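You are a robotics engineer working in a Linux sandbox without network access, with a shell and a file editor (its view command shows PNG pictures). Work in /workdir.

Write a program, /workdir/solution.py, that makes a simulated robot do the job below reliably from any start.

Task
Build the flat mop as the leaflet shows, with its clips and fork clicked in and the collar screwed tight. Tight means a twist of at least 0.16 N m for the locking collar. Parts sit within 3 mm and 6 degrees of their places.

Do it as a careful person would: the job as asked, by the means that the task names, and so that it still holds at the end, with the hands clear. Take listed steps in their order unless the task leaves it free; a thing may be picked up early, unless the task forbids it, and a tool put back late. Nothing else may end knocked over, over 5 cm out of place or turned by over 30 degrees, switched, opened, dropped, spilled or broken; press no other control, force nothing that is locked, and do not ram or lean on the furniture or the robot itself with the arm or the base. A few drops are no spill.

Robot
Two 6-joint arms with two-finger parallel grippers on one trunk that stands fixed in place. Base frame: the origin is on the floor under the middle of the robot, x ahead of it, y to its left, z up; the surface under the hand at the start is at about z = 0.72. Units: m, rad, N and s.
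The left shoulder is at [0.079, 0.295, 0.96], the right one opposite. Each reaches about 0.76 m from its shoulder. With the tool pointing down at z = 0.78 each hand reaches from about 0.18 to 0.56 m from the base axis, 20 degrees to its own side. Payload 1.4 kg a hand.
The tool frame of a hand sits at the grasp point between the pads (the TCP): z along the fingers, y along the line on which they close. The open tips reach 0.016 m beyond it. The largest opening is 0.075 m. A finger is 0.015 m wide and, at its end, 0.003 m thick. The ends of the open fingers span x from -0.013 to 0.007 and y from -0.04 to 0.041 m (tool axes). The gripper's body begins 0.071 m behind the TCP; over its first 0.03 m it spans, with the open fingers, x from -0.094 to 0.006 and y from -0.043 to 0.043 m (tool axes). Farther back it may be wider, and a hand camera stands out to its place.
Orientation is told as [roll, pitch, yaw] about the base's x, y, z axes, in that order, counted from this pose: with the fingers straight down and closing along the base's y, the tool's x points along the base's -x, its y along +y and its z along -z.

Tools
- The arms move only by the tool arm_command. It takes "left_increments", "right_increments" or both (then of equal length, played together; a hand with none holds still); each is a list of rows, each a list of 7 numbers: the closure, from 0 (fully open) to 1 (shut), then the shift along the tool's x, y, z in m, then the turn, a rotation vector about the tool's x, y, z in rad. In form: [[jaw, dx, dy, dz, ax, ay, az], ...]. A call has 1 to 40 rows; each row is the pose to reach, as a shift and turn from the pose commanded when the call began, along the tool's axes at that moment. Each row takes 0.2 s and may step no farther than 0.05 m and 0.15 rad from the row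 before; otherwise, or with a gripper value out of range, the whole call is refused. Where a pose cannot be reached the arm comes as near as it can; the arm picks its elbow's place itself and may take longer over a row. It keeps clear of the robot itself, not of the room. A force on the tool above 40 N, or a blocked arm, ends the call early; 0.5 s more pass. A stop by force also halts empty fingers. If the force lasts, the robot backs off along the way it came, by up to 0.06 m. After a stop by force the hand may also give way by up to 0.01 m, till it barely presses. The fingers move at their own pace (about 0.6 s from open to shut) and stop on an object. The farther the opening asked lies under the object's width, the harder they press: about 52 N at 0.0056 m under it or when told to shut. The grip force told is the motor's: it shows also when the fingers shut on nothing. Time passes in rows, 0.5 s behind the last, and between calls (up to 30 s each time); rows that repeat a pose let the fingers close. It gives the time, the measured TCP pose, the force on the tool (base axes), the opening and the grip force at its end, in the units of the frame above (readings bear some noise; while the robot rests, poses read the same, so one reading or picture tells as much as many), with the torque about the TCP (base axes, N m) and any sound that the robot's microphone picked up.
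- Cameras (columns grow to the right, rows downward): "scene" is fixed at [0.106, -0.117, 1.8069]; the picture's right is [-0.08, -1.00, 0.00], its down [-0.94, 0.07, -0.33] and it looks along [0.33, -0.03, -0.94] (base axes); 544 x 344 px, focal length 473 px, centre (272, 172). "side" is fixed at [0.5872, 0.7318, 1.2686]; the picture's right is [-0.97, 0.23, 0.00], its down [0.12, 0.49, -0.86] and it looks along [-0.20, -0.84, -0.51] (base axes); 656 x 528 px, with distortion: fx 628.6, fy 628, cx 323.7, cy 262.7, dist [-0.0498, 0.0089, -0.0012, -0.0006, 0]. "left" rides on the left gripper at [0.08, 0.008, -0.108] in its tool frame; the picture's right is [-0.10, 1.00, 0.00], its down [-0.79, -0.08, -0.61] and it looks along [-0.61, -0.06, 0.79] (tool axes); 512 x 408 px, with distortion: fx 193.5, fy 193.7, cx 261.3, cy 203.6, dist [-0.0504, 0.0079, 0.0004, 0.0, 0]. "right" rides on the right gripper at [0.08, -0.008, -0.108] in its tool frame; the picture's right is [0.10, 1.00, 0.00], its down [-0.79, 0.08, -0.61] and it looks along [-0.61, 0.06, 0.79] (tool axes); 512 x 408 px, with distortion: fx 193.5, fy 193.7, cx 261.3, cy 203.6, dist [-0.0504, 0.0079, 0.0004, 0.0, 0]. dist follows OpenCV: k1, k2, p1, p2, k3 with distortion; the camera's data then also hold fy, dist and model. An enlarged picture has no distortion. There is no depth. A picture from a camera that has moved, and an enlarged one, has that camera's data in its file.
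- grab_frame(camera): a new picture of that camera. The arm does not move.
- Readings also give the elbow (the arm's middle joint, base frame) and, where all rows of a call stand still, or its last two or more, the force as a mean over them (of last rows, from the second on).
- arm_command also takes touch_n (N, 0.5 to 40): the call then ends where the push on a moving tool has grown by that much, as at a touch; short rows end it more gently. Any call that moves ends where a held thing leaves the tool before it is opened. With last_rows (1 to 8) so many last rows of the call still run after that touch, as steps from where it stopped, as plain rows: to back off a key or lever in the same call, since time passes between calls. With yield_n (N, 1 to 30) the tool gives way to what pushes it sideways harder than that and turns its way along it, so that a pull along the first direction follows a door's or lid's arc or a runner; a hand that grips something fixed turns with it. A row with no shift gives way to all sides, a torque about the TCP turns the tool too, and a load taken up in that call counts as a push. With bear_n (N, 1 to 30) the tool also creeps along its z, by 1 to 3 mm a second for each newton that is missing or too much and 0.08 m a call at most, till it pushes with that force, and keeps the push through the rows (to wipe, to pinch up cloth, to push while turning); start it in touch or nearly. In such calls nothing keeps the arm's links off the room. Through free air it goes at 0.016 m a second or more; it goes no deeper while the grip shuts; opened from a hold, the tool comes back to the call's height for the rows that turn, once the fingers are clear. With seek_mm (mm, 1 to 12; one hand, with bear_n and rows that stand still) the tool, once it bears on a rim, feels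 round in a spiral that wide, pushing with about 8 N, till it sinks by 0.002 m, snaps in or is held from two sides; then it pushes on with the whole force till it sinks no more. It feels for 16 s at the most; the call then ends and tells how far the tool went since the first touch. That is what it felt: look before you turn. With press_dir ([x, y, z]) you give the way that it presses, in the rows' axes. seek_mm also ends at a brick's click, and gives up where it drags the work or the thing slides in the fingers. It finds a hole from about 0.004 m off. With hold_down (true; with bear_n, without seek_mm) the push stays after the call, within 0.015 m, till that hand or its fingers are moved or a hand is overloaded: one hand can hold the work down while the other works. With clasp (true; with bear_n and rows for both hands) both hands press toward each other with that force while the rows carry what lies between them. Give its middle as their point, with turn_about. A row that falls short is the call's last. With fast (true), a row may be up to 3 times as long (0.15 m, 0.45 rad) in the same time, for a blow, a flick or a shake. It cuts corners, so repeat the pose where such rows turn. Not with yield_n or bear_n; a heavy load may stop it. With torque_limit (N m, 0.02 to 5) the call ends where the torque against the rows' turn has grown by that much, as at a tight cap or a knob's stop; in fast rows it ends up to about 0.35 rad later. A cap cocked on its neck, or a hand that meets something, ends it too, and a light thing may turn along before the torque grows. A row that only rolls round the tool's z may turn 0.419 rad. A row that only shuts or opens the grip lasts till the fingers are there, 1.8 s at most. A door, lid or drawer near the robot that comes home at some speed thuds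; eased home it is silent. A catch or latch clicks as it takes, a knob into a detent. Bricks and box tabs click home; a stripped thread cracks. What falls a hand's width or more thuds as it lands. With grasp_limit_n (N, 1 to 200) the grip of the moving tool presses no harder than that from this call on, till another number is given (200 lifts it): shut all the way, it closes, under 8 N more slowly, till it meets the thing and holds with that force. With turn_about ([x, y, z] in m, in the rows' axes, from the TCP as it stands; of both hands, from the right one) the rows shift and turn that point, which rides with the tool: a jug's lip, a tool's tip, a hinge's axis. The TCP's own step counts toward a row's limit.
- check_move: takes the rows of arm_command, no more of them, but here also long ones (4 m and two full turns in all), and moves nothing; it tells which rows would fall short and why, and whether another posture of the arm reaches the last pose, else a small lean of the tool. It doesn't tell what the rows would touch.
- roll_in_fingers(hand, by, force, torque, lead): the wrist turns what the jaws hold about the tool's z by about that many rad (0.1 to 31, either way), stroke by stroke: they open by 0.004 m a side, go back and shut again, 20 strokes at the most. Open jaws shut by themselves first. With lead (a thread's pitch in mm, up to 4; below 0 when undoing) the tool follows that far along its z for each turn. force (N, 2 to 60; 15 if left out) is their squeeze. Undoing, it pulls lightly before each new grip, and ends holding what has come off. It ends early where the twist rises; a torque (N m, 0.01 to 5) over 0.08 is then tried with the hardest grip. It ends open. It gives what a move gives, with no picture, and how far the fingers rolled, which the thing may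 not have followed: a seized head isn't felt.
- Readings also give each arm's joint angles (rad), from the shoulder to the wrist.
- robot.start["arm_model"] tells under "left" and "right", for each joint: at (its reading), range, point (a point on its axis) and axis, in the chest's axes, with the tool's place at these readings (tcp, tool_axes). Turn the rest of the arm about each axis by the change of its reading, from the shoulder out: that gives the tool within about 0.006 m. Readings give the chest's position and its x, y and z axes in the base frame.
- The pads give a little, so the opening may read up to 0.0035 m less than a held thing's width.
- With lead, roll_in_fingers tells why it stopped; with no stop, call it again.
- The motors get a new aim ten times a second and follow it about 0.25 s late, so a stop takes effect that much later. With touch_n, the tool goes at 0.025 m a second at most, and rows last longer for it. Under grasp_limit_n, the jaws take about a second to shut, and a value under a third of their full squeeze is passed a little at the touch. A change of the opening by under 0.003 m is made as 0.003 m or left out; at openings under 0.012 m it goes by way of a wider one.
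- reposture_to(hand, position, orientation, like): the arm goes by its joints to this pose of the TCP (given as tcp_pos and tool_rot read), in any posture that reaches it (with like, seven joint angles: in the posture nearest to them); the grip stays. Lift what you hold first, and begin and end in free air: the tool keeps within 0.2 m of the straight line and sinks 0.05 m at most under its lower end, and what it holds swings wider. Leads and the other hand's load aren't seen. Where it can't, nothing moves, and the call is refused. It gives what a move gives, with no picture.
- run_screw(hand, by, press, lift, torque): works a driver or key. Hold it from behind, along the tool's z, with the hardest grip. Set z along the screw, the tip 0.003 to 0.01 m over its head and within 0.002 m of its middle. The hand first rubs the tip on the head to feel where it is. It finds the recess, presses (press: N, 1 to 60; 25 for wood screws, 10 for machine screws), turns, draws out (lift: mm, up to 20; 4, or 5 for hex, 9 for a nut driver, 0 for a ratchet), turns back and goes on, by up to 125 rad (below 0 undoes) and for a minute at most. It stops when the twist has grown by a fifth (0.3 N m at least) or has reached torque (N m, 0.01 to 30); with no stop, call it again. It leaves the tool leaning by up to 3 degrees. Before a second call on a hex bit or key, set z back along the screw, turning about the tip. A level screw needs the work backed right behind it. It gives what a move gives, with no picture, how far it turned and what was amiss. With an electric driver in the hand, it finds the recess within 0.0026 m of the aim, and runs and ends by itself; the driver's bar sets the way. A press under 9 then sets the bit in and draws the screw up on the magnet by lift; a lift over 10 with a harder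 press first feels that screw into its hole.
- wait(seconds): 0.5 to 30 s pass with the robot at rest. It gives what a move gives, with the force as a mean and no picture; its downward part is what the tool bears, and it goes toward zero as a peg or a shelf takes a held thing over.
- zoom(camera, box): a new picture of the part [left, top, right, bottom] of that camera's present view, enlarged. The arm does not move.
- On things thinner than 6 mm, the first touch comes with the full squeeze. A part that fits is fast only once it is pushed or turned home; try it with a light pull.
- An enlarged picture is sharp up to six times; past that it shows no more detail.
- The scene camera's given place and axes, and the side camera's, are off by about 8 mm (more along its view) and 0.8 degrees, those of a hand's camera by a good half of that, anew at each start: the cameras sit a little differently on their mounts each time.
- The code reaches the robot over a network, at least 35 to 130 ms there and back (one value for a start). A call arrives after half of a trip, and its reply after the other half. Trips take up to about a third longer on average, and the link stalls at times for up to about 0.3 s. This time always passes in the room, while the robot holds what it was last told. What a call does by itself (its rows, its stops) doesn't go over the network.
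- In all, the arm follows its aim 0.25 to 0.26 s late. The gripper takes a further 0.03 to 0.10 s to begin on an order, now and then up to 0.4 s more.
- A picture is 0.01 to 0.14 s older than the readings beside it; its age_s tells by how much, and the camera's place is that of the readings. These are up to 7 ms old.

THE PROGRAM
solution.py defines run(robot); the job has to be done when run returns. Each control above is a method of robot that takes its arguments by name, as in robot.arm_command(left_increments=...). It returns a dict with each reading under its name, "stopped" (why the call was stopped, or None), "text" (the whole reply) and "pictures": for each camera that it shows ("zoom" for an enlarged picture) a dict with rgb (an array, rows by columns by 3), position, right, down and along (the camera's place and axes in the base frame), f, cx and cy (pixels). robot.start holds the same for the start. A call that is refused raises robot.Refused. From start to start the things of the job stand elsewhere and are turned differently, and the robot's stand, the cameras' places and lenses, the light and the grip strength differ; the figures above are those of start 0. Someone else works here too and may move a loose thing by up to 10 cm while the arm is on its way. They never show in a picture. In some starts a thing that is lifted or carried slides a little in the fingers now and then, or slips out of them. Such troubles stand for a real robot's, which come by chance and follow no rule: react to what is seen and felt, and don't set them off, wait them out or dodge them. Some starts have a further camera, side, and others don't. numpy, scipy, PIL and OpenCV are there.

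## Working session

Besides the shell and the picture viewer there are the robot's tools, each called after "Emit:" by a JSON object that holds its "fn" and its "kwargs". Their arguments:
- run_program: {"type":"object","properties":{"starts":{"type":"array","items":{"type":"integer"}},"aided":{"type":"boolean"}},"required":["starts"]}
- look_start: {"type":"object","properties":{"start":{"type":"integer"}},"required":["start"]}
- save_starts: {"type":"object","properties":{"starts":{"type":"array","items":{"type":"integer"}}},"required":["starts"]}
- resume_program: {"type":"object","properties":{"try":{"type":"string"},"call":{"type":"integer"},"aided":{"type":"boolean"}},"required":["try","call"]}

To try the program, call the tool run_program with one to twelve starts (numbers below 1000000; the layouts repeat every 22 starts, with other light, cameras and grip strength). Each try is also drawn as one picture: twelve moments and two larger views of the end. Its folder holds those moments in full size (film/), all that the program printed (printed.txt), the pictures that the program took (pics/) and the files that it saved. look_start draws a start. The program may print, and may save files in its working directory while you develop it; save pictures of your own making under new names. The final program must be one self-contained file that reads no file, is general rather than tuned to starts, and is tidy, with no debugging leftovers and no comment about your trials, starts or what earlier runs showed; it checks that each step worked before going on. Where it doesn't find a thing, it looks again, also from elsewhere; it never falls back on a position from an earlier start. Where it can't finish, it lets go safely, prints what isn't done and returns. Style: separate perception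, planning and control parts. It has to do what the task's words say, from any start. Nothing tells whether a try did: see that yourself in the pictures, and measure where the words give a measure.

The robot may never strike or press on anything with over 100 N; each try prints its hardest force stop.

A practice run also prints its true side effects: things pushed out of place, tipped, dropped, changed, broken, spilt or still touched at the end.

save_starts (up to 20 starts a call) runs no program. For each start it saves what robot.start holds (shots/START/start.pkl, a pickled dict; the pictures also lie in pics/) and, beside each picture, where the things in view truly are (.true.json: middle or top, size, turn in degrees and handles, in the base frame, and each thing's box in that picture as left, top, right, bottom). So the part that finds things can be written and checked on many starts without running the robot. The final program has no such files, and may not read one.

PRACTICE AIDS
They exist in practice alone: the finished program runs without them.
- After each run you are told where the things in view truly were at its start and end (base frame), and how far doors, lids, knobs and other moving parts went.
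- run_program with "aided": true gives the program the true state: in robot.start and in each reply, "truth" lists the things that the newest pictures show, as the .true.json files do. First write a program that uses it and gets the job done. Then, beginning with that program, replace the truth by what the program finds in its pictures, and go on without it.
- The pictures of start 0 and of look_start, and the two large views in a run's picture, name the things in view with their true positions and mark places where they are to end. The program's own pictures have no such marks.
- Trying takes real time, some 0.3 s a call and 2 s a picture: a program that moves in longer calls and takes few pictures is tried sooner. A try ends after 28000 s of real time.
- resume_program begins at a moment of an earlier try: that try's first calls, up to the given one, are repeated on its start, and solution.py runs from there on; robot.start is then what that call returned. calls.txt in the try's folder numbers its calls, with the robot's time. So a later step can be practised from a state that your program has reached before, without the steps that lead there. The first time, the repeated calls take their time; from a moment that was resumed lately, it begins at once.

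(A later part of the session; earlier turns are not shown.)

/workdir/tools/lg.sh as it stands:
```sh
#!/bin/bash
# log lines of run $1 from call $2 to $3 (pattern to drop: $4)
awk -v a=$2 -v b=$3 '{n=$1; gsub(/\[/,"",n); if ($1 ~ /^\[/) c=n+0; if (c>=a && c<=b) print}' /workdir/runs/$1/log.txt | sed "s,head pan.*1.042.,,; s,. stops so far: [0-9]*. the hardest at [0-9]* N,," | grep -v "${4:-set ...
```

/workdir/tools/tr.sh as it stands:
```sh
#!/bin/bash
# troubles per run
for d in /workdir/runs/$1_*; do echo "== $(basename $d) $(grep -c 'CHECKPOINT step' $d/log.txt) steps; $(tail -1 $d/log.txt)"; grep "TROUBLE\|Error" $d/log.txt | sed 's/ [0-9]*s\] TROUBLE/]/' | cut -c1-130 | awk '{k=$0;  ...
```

```bash
cd /workdir; tools/tr.sh 054 12; grep -h VERDICT runs/054_*/log.txt | cut -c1-260; grep -h "twist of" runs/054_*/log.txt
```

```text
== 054_start35 9 steps; [816 80s] END

== 054_start36 7 steps; [518 102s] END
[291] the plate is not where it was 
[318] the fork is not in its seat 
[356] something holds up the left hand  + + + + + + + +
== 054_start37 10 steps; [930 94s] END
[67] the fingers missed the clip 
== 054_start38 9 steps; [871 80s] END

== 054_start39 10 steps; [1013 80s] END
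[507] the fingers met something on the way to the collar 
== 054_start40 9 steps; [1025 103s] END

== 054_start41 9 steps; [1120 99s] END

== 054_start44 18 steps; [1017 303s] END
[430] something holds up the right hand 
[544] the plate is not where it was  + +
[651] the pin is not in its seat 
[685] no hand can take the socket 
[776] something holds up the right hand 
[818] the socket is not where it was  + +
[907] no hand can take the socket 
[941] the socket is not where it was 
[990] no hand can take the socket 
[1016] the socket is not where it was 
[816 80s] VERDICT so [ 0  0 54] y-3 t0 | pi [11  0 33] y0 t3 | tu [  0  -1 159] y0 t0 | cl [95 24 10] y0 t0 | cl [-95 -24  10] y0 t0 | cl [-96  22  10] y0 t0 | cl [ 95 -22  10] y0 t0 | fo [ 0  0 22] y0 t0 | co [ 0  0 88] y0 t0 latched True
[518 102s] VERDICT so [-518   29   30] y-44 t0 | pi [-176  -72   -1] y-71 t0 | tu [-356  -82  105] y0 t0 | cl [-95 -23  10] y0 t0 | cl [ 95 -23  10] y0 t0 | cl [95 23 10] y0 t0 | cl [-95  22  10] y0 t0 | fo [372  -4 290] y-1 t28 | co [-235  159    4] y0 t0 lat
[930 94s] VERDICT so [ 0  0 54] y-3 t0 | pi [-11   0  33] y0 t3 | tu [  0  -1 159] y0 t0 | cl [-95  22  10] y0 t0 | cl [ 95 -23  10] y0 t0 | cl [95 22 10] y0 t0 | cl [-95 -23  10] y0 t0 | fo [ 0  0 22] y0 t0 | co [ 0  0 88] y0 t0 latched True
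[871 80s] VERDICT so [ 0  1 54] y0 t0 | pi [-12   1  33] y0 t3 | tu [  0   1 159] y0 t0 | cl [ 95 -22  10] y0 t0 | cl [-95  23  10] y0 t0 | cl [-95 -23  10] y0 t0 | cl [95 24 10] y0 t0 | fo [ 0  1 22] y-1 t0 | co [ 0  1 88] y0 t0 latched True
[1013 80s] VERDICT so [ 0  0 54] y-3 t0 | pi [-11   1  33] y0 t4 | tu [  0   0 159] y0 t0 | cl [-95 -22  10] y0 t0 | cl [94 23 10] y0 t0 | cl [-95  24  10] y0 t0 | cl [ 95 -23  10] y0 t0 | fo [ 0  0 22] y0 t0 | co [ 0  0 88] y0 t0 latched True
[1025 103s] VERDICT so [ 0  0 54] y-3 t0 | pi [-10  -1  33] y0 t3 | tu [  0   0 159] y0 t0 | cl [95 23 10] y0 t0 | cl [-95  23  10] y0 t0 | cl [-94 -23   9] y0 t0 | cl [ 96 -24  10] y0 t0 | fo [ 0  0 22] y0 t0 | co [ 0  0 88] y0 t0 latched True
[1120 99s] VERDICT so [ 0  0 54] y-2 t0 | pi [-11   1  33] y0 t3 | tu [  0   0 159] y0 t0 | cl [-95 -23  10] y0 t0 | cl [ 95 -22  10] y0 t0 | cl [-95  23  10] y0 t0 | cl [95 24 10] y0 t0 | fo [ 0  0 22] y0 t0 | co [ 0  0 88] y0 t0 latched True
[1017 303s] VERDICT so [ 25 247  45] y24 t0 | pi [ -6 232  22] y24 t171 | tu [241 -25 105] y0 t0 | cl [95 24 10] y0 t0 | cl [ 95 -22  10] y0 t0 | cl [-95 -23   9] y0 t0 | cl [-96  23  10] y0 t0 | fo [ 25 247  13] y24 t0 | co [ 288 -118    4] y0 t0 latched Fals
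[783 77s] PRINT The collar has taken a twist of 0.25 N m.
[898 90s] PRINT The collar has taken a twist of 0.24 N m.
[834 72s] PRINT The collar has taken a twist of 0.27 N m.
[938 70s] PRINT The collar has taken a twist of 0.23 N m.
[971 96s] PRINT The collar has taken a twist of 0.23 N m.
[1019 89s] PRINT The collar has taken a twist of 0.24 N m.
```

```bash
cd /workdir; tools/lg.sh 054_start36 280 376 'cmd .*| $\|CHECKPOINT\|PRINT\|fused\|search\|found\|slid?' 165
```

```text
[282] cmd left 10 {} F [1.8 -1.5 6.5] T [-0.09 -0.17 0.05] w 58.8 | left hand out of reach, approached as far as the arm can: row 2 (row 2: the arm would meet the ro
[283] plate 0.87 0.94 n228 err [-4.6 0.2 -2.7] true [0.361, -0.062, 0.729] yaw 101.0 tilt 0 yaw 100.5
[284] SEATED fork [-0.22 0.01 1.8 0.17 -0.33 0.45] 0.592 err [-4.4 1.2 -3.2] true [0.361, -0.063, 0.752] yaw 101.0 tilt 0
[290] settle [0.72 1.28 2.55]
[290] lead [-2.24 4.23 4.86 -4.22 -2.28 -3.6] run [1. -1. -1. 1. 1. 1.] q [0.63 0.7 1.55 0.88 -0.02 0.43] [-0.66 -1.27 -2.59]
[291] plate 0.08 0.26 n239 err [-25.8 -68.5 1.9] true [0.388, 0.009, 0.729] yaw 109.0 tilt 0 yaw 99.0
[291] TROUBLE the plate is not where it was 
[298] plate 0.67 0.93 n279 
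[300] plate 0.60 0.89 n246 err [-1.6 -0.7 -0.4] true [0.388, 0.009, 0.729] yaw 109.0 tilt 0 yaw 109.3
[308] wall -0.747
[310] plate 0.67 0.84 n180 err [-3.7 -0.6 0.8] true [0.388, 0.009, 0.729] yaw 109.0 tilt 0 yaw 108.8
[311] SEATED fork [0.35 0.31 1.38 0.55 3.22 2.76] 0.285 err [-2.3 9.4 -8.7] true [0.387, -0.001, 0.76] yaw 122.0 tilt 0
[313] plate 0.73 0.88 n214 err [-3. 0.8 0.5] true [0.388, 0.009, 0.729] yaw 109.0 tilt 0 yaw 109.3
[314] SEATED fork [0.58 0.1 -0.13 0.14 1.01 1.83] 0.252 err [-2.1 10.8 -8.7] true [0.387, -0.001, 0.76] yaw 122.0 tilt 0
[317] plate 0.71 0.87 n212 err [-2.9 2.1 0.4] true [0.388, 0.009, 0.729] yaw 109.0 tilt 0 yaw 109.6
[318] SEATED fork [1.68 1.39 9.77 0.84 -0.38 -0.27] 0.260 err [-1.8 12. -8.8] true [0.387, -0.001, 0.76] yaw 121.0 tilt 0
[318] TROUBLE the fork is not in its seat 
[325] plate 0.67 0.91 n281 
[327] plate 0.73 0.89 n247 err [-1.7 -0.3 0.3] true [0.388, 0.009, 0.729] yaw 109.0 tilt 0 yaw 109.3
[335] wall -0.747
[335] plan l-1,l0 cost 0.000 at [0.39 -0. 0.78] spare 70
[338] settle [-8.47 17.34 -32.8]
[338] lead [-30.73 -178.91 163.21 -161.63 -30.87 -47.71] run [1. -1. -1. 1. 1. 1.] q [-0.63 0.85 1.2 1.11 0.05 -1.14] [6.69 -16.08 32.7]
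[339] thing 0.92 0.66 n168 fork err [-3. 0. 1.] true [0.388, -0.003, 0.76] yaw 120.0 tilt 0 yaw 120.3
[340] settle [-3.67 0.33 -8.86]
[341] settle [-0.95 0.21 -8.92]
[342] settle [1.6 -0.25 -2.98]
[343] settle [-0.47 -0.74 -2.99]
[343] lead [-32.06 -205.26 164. -153.21 -40.25 -40.23] run [1. -1. -1. 1. 1. 1.] q [-0.65 0.85 1.19 1.11 0.04 -1.14] [3.37 -12.41 46.63]
[344] pick miss [-1.81 -0.19 3.63]
[345] pick miss [-3.36 1.81 0.83]
[346] pick miss [-0.14 -1.22 -0.55]
[349] load 0.92 0.67 n177 [-0.17 0.01 -0.43 0.17 -0.38 -0.05] err [-1.1 1.3 0.9] true [0.387, -0.004, 0.781] yaw 120.0 tilt 1
[349] plan l0 cost 0.000 at [0.39 0.01 0.77] spare 70
[351] settle [-12.18 7.37 -10.05]
[351] lead [-25.25 -111.38 137.88 -147.66 -65.2 -37.57] run [1. -1. -1. 1. 1. 1.] q [-0.64 0.92 1.27 0.95 0.04 -0.94] [7.04 -6.6 9.95]
[352] load 0.94 0.60 n177 [-0.34 -0.04 -0.18 0.21 -0.38 -0.1] err [-3.4 1.5 -1.6] true [0.381, 0.014, 0.761] yaw 109.0 tilt 8
[353] plate 0.77 0.97 n236 err [-3.1 1.3 -1.5] true [0.387, 0.009, 0.729] yaw 109.0 tilt 0 yaw 109.3
[353] line 0 [8.3 6.92 -2.94] [-0.58 -7.48 0.34]
[354] settle [-7.91 4.69 -3.46]
[355] settle [-7.88 4.48 -3.37]
[356] settle [-7.5 4.37 -3.67]
[356] TROUBLE something holds up the left hand 
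[359] plate 0.72 0.96 n278 
[361] plate 0.73 0.96 n245 err [-1.4 0.2 -0.1] true [0.388, 0.009, 0.729] yaw 109.0 tilt 0 yaw 109.1
[369] wall -0.747
[369] plan l0 cost 0.000 at [0.39 0.01 0.77] spare 70
[371] settle [-12.79 20.86 -9.98]
[371] lead [-31.73 -110.48 135.27 -175.11 -26.15 -45.45] run [1. -1. -1. 1. 1. 1.] q [-0.64 0.92 1.27 0.95 0.04 -0.94] [7.65 -18.32 10.11]
[372] load 0.80 0.64 n170 [-0.55 -0.11 -1.26 0.11 -0.52 0.43] err [-2.6 -0.2 -0.3] true [0.38, 0.029, 0.761] yaw 107.0 tilt 6
[373] plate 0.81 0.96 n246 err [-2.7 0.1 -0.7] true [0.388, 0.009, 0.729] yaw 109.0 tilt 0 yaw 109.1
[373] line 0 [23.59 3.41 -2.23] [-3.91 -7.68 1.03]
[374] settle [-11.1 8.57 -3.25]
[375] settle [-10.85 7.23 -3.25]
[376] settle [-5.35 2.7 -3.]
[376] TROUBLE something holds up the left hand 
```

```bash
cd /workdir; grep "out of reach" runs/054_start36/log.txt | sed 's/cmd left [0-9]* {} F.*|//' | cut -c1-330 | head -8; echo; grep -c "meet the ro" runs/054_*/log.txt runs/046_*/log.txt runs/049_*/log.txt; grep -h "out of reach" runs/05*/log.txt runs/04*/log.txt | grep -o "row [0-9]*: [^;)]*" | sed 's/row [0-9]*: //; s/[0-9.]\+/N/g' | sort | uniq -c | sort -rn | head; tools/lg.sh 054_start36 255 283 'cmd .*| $\|CHECKPOINT\|PRINT\|fused\|search\|found\|slid?' 165
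```

```text
[278 41s]    left hand out of reach, approached as far as the arm can: row 2 (row 2: the arm would meet the robot's body; short by 0.006 m and 0.017 rad)
[279 41s]    left hand out of reach, approached as far as the arm can: row 1 (row 1: the arm would meet the robot's body; short by 0.006 m and 0.017 rad)
[282 41s]    left hand out of reach, approached as far as the arm can: row 2 (row 2: the arm would meet the robot's body; short by 0.005 m and 0.0 rad)

runs/054_start35/log.txt:0
runs/054_start36/log.txt:3
runs/054_start37/log.txt:0
runs/054_start38/log.txt:0
runs/054_start39/log.txt:0
runs/054_start40/log.txt:0
runs/054_start41/log.txt:0
runs/054_start44/log.txt:7
runs/046_start15/log.txt:1
runs/046_start16/log.txt:0
runs/046_start17/log.txt:0
runs/046_start18/log.txt:0
runs/046_start19/log.txt:0
runs/046_start28/log.txt:0
runs/049_start29/log.txt:0
runs/049_start30/log.txt:0
runs/049_start31/log.txt:1
runs/049_start32/log.txt:0
runs/049_start33/log.txt:0
runs/049_start34/log.txt:0
     12 the arm would meet the robot's body
      2 joint N at its end (N is at the shoulder
[255] plate 0.84 0.99 n223 err [-1.3 -0.7 1.2] true [0.361, -0.063, 0.729] yaw 101.0 tilt 0 yaw 100.9
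[255] line 0 [-1.92 0.9 4.36] [0.02 -0.63 0.06]
[256] settle [-0.1 0.8 -0.49]
[257] settle [0.56 0.65 0.84]
[258] settle [-0.15 0.57 1.81]
[259] settle [0.93 0.87 -0.22]
[260] settle [-0.19 1.01 -0.23]
[261] settle [-0.14 0.62 -0.16]
[261] lead [-4.88 5.74 -6.84 0.03 -4.85 -1.18] run [1. -1. 1. 1. 1. 1.] q [-1.18 0.89 1.66 0.44 -0.61 1.86] [-0.92 -2.33 -0.45]
[262] load 0.89 0.51 n125 [-2.41 0.04 5.03 0.06 -2.85 0.18] err [-2.1 0.2 0.5] true [0.362, -0.063, 0.759] yaw 101.0 tilt 3
[263] plate 0.87 0.98 n222 err [-2. -0.5 0.6] true [0.361, -0.062, 0.729] yaw 101.0 tilt 0 yaw 100.9
[263] line 1 [0.35 -0.18 -4.89] [0.41 -2.59 0.09]
[264] settle [-0.59 -2.39 -0.11]
[265] settle [-0.9 -0.27 -0.19]
[266] settle [-0.37 -0.89 0.78]
[267] settle [-0.5 -0.14 -0.38]
[267] lead [-3.92 6.55 -1.59 -5.58 -11.65 -1.04] run [1. -1. 1. 1. 1. 1.] q [-1.19 0.89 1.67 0.43 -0.66 1.84] [-0.09 -0.93 -0.2]
[268] load 0.77 0.50 n125 [-0.31 0.07 -0.88 0.07 -0.2 0.] err [-3.4 -0.9 1.4] true [0.361, -0.062, 0.763] yaw 101.0 tilt 4
[269] plate 0.89 0.98 n218 err [-2.5 -1.1 0.3] true [0.361, -0.062, 0.729] yaw 101.0 tilt 0 yaw 100.9
[269] line 2 [-0.3 -0.99 0.16] [0.12 -0.24 -0.11]
[270] settle [-0.25 0.21 -0.98]
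[270] lead [-3.2 4.31 -2.29 -2.92 -10.15 0.71] run [1. -1. 1. 1. 1. 1.] q [-1.19 0.89 1.67 0.42 -0.66 1.85] [-0.06 -0.8 0.49]
[271] load 0.79 0.49 n124 [-0.39 0.08 -0.86 0.05 -0.13 0.08] err [-2.8 -0.8 1.1] true [0.361, -0.062, 0.762] yaw 101.0 tilt 3
[272] plate 0.89 0.97 n218 err [-2.4 -0.9 0.2] true [0.361, -0.062, 0.729] yaw 101.0 tilt 0 yaw 101.0
[272] line 3 [-0.16 -0.33 -0.96] [-0.05 0.11 0.05]
[273] IN fork entered 5.684 of 12.000 [-0.1 0.5 -0.6]
[274] nudged 6.923 [0.4 -1.7 -4.1]
[275] LACK 1.268 [1.3 1.2 -6.]
[276] PRESS 9 [358.52 -61.77 760.49] [0.7 0.9 -8.5] False
[277] PRESS 14 [356.94 -61.94 758.99] [0.3 -1.2 -13.6] False
[278] cmd left 6 {} F [-2.1 3.5 14.2] T [0.01 -0.22 0.02] w 42.7 | left hand out of reach, approached as far as the arm can: row 2 (row 2: the arm would meet the rob
[278] PRESS 18 [357.26 -60.81 758.46] [2.1 -3.5 -14.2] False
[279] cmd left 14 {} F [-0.7 2.5 14.9] T [-0.02 -0.03 0.] w 42.7 | left hand out of reach, approached as far as the arm can: row 1 (row 1: the arm would meet the rob
[279] PRESS 22 [357.17 -61.21 758.77] [0.7 -2.5 -14.9] False
[282] cmd left 10 {} F [1.8 -1.5 6.5] T [-0.09 -0.17 0.05] w 58.8 | left hand out of reach, approached as far as the arm can: row 2 (row 2: the arm would meet the ro
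[283] plate 0.87 0.94 n228 err [-4.6 0.2 -2.7] true [0.361, -0.062, 0.729] yaw 101.0 tilt 0 yaw 100.5
```

View /workdir/runs/054_start36/film.png

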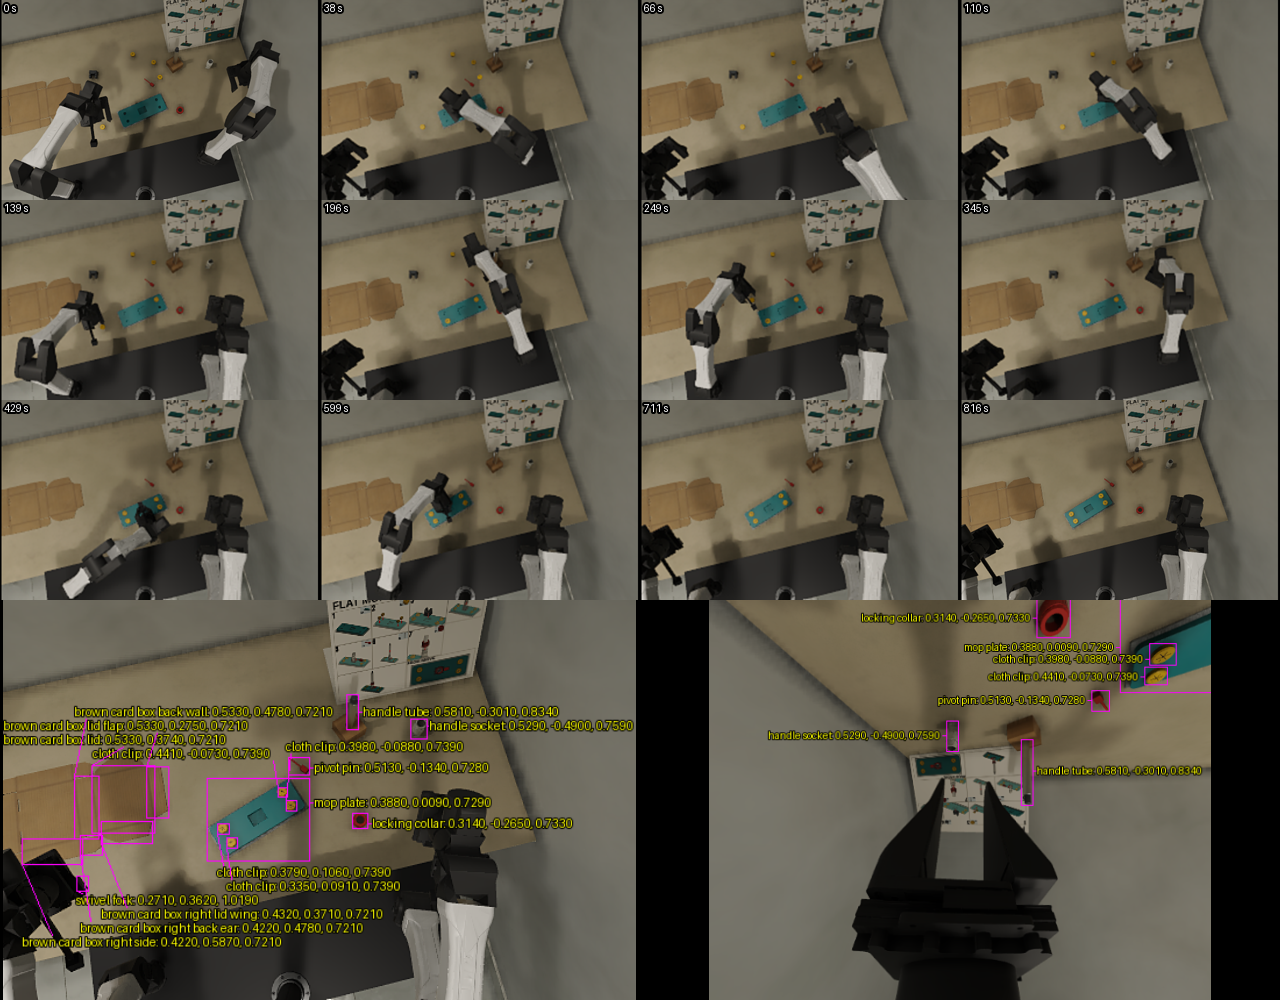

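```bash
cd /workdir; for r in 054_start44 046_start15 049_start31; do echo $r; grep "out of reach" runs/$r/log.txt | sed 's/{} F.*as far as the arm can//' | cut -c1-230 | head -8; done; grep -l "at its end" runs/0[45]*/log.txt; tools/lg.sh 054_start44 395 432 'cmd .*| $\|CHECKPOINT\|PRINT\|fused\|search\|found\|slid?\|settle' 150 | tail -32
```

```text
054_start44
[543 90s]   cmd right 14 : row 10 (row 10: the arm would meet the robot's body; short by 0.004 m and 0.07 rad)
[577 97s]   cmd right 14 : row 10 (row 10: the arm would meet the robot's body; short by 0.004 m and 0.087 rad)
[579 97s]   cmd right 19 : row 2 (row 2: the arm would meet the robot's body; short by 0.008 m and 0.157 rad)
[609 103s]   cmd right 14 : row 10 (row 10: the arm would meet the robot's body; short by 0.003 m and 0.07 rad)
[611 104s]   cmd right 18 : row 1 (row 1: the arm would meet the robot's body; short by 0.005 m and 0.052 rad)
[613 104s]   cmd right 13 : row 1 (row 1: the arm would meet the robot's body; short by 0.002 m and 0.052 rad)
[647 111s]   cmd right 17 : row 12 (row 12: the arm would meet the robot's body; short by 0.003 m and 0.052 rad)
046_start15
[924 128s]   cmd right 13 : row 2 (row 2: the arm would meet the robot's body; short by 0.007 m and 0.105 rad)
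049_start31
[964 117s]   cmd right 10 : row 8 (row 8: joint 4 at its end (1 is at the shoulder); short by 0.004 m and 0.0 rad)
[969 118s]   cmd right 15 : row 11 (row 11: the arm would meet the robot's body; short by 0.007 m and 0.105 rad)
runs/042_start26/log.txt
runs/049_start31/log.txt
[396] plate 0.86 0.89 n126 err [3.1 0.3 0.2] true [0.461, -0.092, 0.729] yaw -88.0 tilt 0 yaw 91.7
[396] FEED 0.266 left 31.932 slid 0.610 [1.47 -0.94 -0.3] [-0.66 -1.16 0.71 -0.69]
[398] plate 0.82 0.86 n123 err [3.1 0.9 0.2] true [0.461, -0.092, 0.729] yaw -88.0 tilt 0 yaw 91.8
[398] FEED 1.158 left 31.364 slid 1.223 [1.43 1.05 -0.4] [-1.6 -0.78 0.77 -0.64]
[402] plate 0.76 0.92 n182 err [1.9 -0.2 0.7] true [0.461, -0.092, 0.729] yaw -88.0 tilt 0 yaw 91.7
[403] SEATED pin [-14.98 -0.65 0.08 -2.6 -0.09 -0.44] 0.290 err [0.3 29.6 4.5] true [0.463, -0.132, 0.758] yaw -87.0 tilt 24
[406] plate 0.79 0.76 n191 err [2.8 1.6 0.] true [0.461, -0.092, 0.729] yaw -88.0 tilt 0 yaw 91.6
[407] SEATED pin [-22.08 0.5 -1.13 -3.33 1.03 -0.05] 0.138 err [0.9 31.1 3.8] true [0.463, -0.132, 0.758] yaw -87.0 tilt 24
[409] plate 0.73 0.91 n240 err [3.1 -0.4 0.3] true [0.461, -0.092, 0.729] yaw -88.0 tilt 0 yaw 91.2
[410] SEATED pin [-19.27 0.52 -0.16 -47.78 0.62 -1.67] 0.371 err [1.5 29.5 4.1] true [0.463, -0.132, 0.758] yaw -87.0 tilt 24
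[411] plate 0.71 0.90 n240 err [3.2 -0.4 0.4] true [0.461, -0.092, 0.729] yaw -88.0 tilt 0 yaw 91.3
[412] SEATED socket [-1.42 0.49 -0.42 0.61 2.36 0.74] 0.876 err [3.4 -1.1 -1.4] true [0.461, -0.091, 0.784] yaw 92.0 tilt 3
[414] thing 0.99 0.92 n66 pin err [8.3 1.9 -1.6] true [0.463, -0.132, 0.758] yaw -87.0 tilt 24 yaw 93.2
[414] plan r24,r-37,r0,r0 cost 7.329 at [0.47 -0.16 0.77] spare 158
[417] lead [1.2 8. -11.82 1.32 -3.64 0.34] run [-1. -1. 1. 1. 1. -1.] q [0.27 0.47 1.91 0.37 -0.09 0.28] [2.54 1.83 0.08]
[418] thing 0.99 0.90 n98 pin err [3.6 0. 0.2] true [0.463, -0.132, 0.758] yaw -87.0 tilt 24 yaw 93.9
[419] lead [0.23 8.4 -11.96 2. -5.33 2.22] run [-1. -1. 1. 1. 1. -1.] q [0.29 0.38 2.07 0.21 -0.04 0.29] [2.37 1.8 -0.01]
[420] pick miss [-0.45 0.11 0.27]
[421] pick miss [0.75 0.46 0.03]
[422] pick miss [-0.46 -0.19 0.21]
[425] load 0.58 0.77 n81 [0.68 -0.12 0.65 -0.28 0.1 0.35] err [5.3 -3.1 -0.1] true [0.463, -0.155, 0.757] yaw -85.0 tilt 24
[425] plan r-37,r0,r0 cost 3.059 at [0.36 -0.21 0.74] spare 131
[426] cmd right 27 {} F [-1.1 -1.4 6.4] T [0.03 0.23 -0.09] w 23.0 | heard: pop
[427] load 0.53 0.76 n91 [0.45 -0.1 1.23 -1.26 -7.18 2.34] err [2.6 -2.1 -3.1] true [0.331, -0.227, 0.77] yaw -2.0 tilt 87
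[430] TROUBLE something holds up the right hand 
```

```bash
cd /workdir && wc -l src/*.py && cat src/h_control.py
```

```text
   204 src/a_geometry.py
    62 src/b_kinematics.py
   307 src/c_models.py
   292 src/d_perception.py
    70 src/e_calibration.py
   174 src/e_search.py
   272 src/e_vision.py
   149 src/f_planning.py
   242 src/g_transfer.py
   167 src/h_control.py
   252 src/i_worker.py
   344 src/j_fitter.py
    99 src/k_screw.py
   140 src/l_main.py
  2774 total
# =============================================================================
# Control: the arms
# =============================================================================

ROW_SHIFT, ROW_TURN, MOST_ROWS, MOST_CALLS = 0.04, 0.11, 40, 20


def eased(count):
    """Shares of a way for that many rows, the first and last ones shorter."""
    steps = np.minimum(np.minimum(np.arange(count), np.arange(count)[::-1]) + 1.0, 2)
    return np.cumsum(steps) / steps.sum()


def joint_rows(hand, start, goal, pace=1.0):
    shares = np.linspace(0, 1, 41)
    T = forward(hand, start + np.outer(shares, goal - start))
    turns = Rotation.from_matrix(T[1:, :3, :3] @ T[:-1, :3, :3].transpose(0, 2, 1)).magnitude()
    effort = np.maximum(np.linalg.norm(np.diff(T[:, :3, 3], axis=0), axis=1) / ROW_SHIFT, turns / ROW_TURN) / pace
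    effort = np.r_[0, np.cumsum(effort + 1e-9)]
    shares = np.interp(eased(int(effort[-1]) + 2) * effort[-1], effort, shares)
    return list(forward(hand, start + np.outer(shares, goal - start)))


class Arm:
    """One soft arm. It is told true poses, which its calibration turns into those of its readings.

    Its aim is the pose last commanded. Its lead is how far the joints' aims had to be ahead of them, against
    weight and friction, at the last stop in free air.
    """

    def __init__(self, link, hand, calibration):
        self.link, self.hand, self.calibration = link, hand, calibration
        self.closure, self.aim, self.lead = 1 - self.width / WIDEST, self.reading, np.zeros(6)

    def read(self, name):
        return np.array(self.link.readings[f"{self.hand}_{name}"], float)

    @property
    def reading(self):
        return pose(Rotation.from_euler("xyz", self.read("tool_rot")).as_matrix() @ TOOL_DOWN, self.read("tcp_pos"))

    @property
    def tool(self):
        return self.calibration.tool(self.hand, self.reading)

    @property
    def joints(self):
        return inverse(self.hand, self.tool)[0]

    @property
    def width(self):
        return float(self.read("gripper_width"))

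    @property
    def push(self):
        """The force that the tool exerts."""
        return -self.read("wrist_force")

    def posture(self, tool=None):
        """The joint readings, now or when the tool has this pose."""
        return (inverse(self.hand, self.reading) if tool is None else self.calibration.posture(self.hand, tool))[0]

    def play(self, aims, may_stop=False):
        """Runs through the aims in as many calls as they need; tells whether nothing stopped the arm."""
        for _ in range(MOST_CALLS):
            steps = inv(self.aim) @ np.array(aims[:MOST_ROWS])
            turns = Rotation.from_matrix(steps[:, :3, :3]).as_rotvec()
            count = np.argmax(np.r_[np.linalg.norm(turns, axis=1), np.inf] > 2)
            rows = np.c_[np.full(len(steps), np.clip(self.closure, 0, 1)), steps[:, :3, 3], turns][:count]
            reply = self.link.call("arm_command", **{f"{self.hand}_increments": rows.tolist()})
            self.aim, aims = aims[count - 1], aims[count:]
            if reply["stopped"] or "out of reach" in reply["text"]:
                self.aim = self.reading
                aims = aims and joint_rows(self.hand, self.posture(), inverse(self.hand, aims[0])[0]) + aims[1:]
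            if reply["stopped"] and not may_stop:
                raise Trouble(f"the {self.hand} arm {reply['stopped']}")
            if reply["stopped"] or not aims:
                return not reply["stopped"]
        raise Trouble(f"the {self.hand} arm does not get there")

    def follow(self, postures, pace=1.0, may_stop=False):
        postures = [inverse(self.hand, self.aim)[0], *postures]
        aims = [T for a, b in zip(postures, postures[1:]) for T in joint_rows(self.hand, a, b, pace)]
        return self.play(aims + aims[-1:] * 2, may_stop)

    def travel(self, route):
        self.follow([np.clip(self.posture(T), JOINT_LOW + 0.02, JOINT_HIGH - 0.02) for T in forward(self.hand, route[1:])])

    def slide(self, tool, step=0.012):
        """Goes straight to a pose, keeping the lead that the joints' aims have now."""
        start, q = self.tool, self.posture()
        lead, way = inverse(self.hand, self.aim)[0] - q, gap(start, tool)
        count = int(max(np.linalg.norm(way[:3]) / step, np.linalg.norm(way[3:]) / (0.6 * ROW_TURN),
                        np.abs(self.posture(tool) - q).max() / (8 * step))) + 1
        aims = [forward(self.hand, self.posture(nudge(start, way * (k + 1) / count)) + lead) for k in range(count)]
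        self.play(aims + aims[-1:] * 2)

    def exert(self, force, point, tool=None):
        """Leans on what the hand touches, here or at a pose, with about this force at a point; tells whether it could."""
        q = self.posture(tool)
        return self.follow([q + self.lead + give(self.hand, q, point, force)], 0.3, may_stop=True)

    def relax(self):
        self.follow([self.posture() + self.lead], 0.4)

    def open_to(self, width):
        self.closure = 1 - min(width, WIDEST) / WIDEST
        self.play([self.aim])

    @contextmanager
    def way_back(self, width=None):
        """If the work within fails, the hand goes back to where it is now, first opening to the width if one is given."""
        start = self.tool
        try:
            yield
        except Trouble:
            self.relax()
            if width:
                self.open_to(width)
            self.slide(start, 0.006)
            raise


class Approach:
    """Stops of an arm near one pose, each with a run-up in which every joint moves as it will along the way.

    So play and friction act alike at each stop, and what the aim must lead by is learnt from the earlier ones.
    """

    def __init__(self, arm, tool, way):
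        back = arm.posture(shift(-0.012 * unit(way)) @ tool) - arm.posture(tool)
        self.arm, self.way, self.leads = arm, unit(way), []
        self.run_up = np.where(back < -0.002, -1, 1) * np.clip(np.abs(back), 0.018, 0.07)

    def settle(self, tool, tolerance=np.inf, point=PADS):
        """Comes to the pose, again and again till a point of the tool is that near its line."""
        arm, goal = self.arm, self.arm.posture(tool)
        for attempt in range(6):
            aim = goal + (np.mean(self.leads[-4:], axis=0) if self.leads else 0)
            arm.follow([aim + self.run_up, aim + self.run_up, aim], 0.5)
            self.leads.append(aim - arm.posture())
            miss = apply(arm.tool, point) - apply(tool, point)
            note("   settle", miss * 1000)
            if np.hypot(np.linalg.norm(np.cross(miss, self.way)), miss @ self.way / 4) < tolerance * (1 + attempt / 4):
                break
            if attempt > 1 and np.linalg.norm(miss) > 6 * MM:
                raise Trouble(f"something holds up the {arm.hand} hand")
        arm.lead = np.mean(self.leads[-2:], axis=0)
        note("   lead", arm.lead * 1000, "run", np.sign(self.run_up), "q", goal, (arm.aim - arm.reading)[:3, 3] * 1000)


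class Link:
    """The connection to the robot, with its newest readings and whether the last catch heard took or gave way."""

    def __init__(self, robot):
        self.robot, self.readings, self.latched = robot, robot.start, False

    def call(self, name, **arguments):
        try:
            reply = getattr(self.robot, name)(**arguments)
        except self.robot.Refused as refusal:
            raise Trouble(f"{name} was refused: {refusal}") from refusal
        for sound in re.findall("snap|click|pop", " ".join(re.findall("heard: (.*)", reply["text"]))):
            self.latched = sound != "pop"
        if "left_tcp_pos" in reply:
            self.readings = reply
        return reply
```

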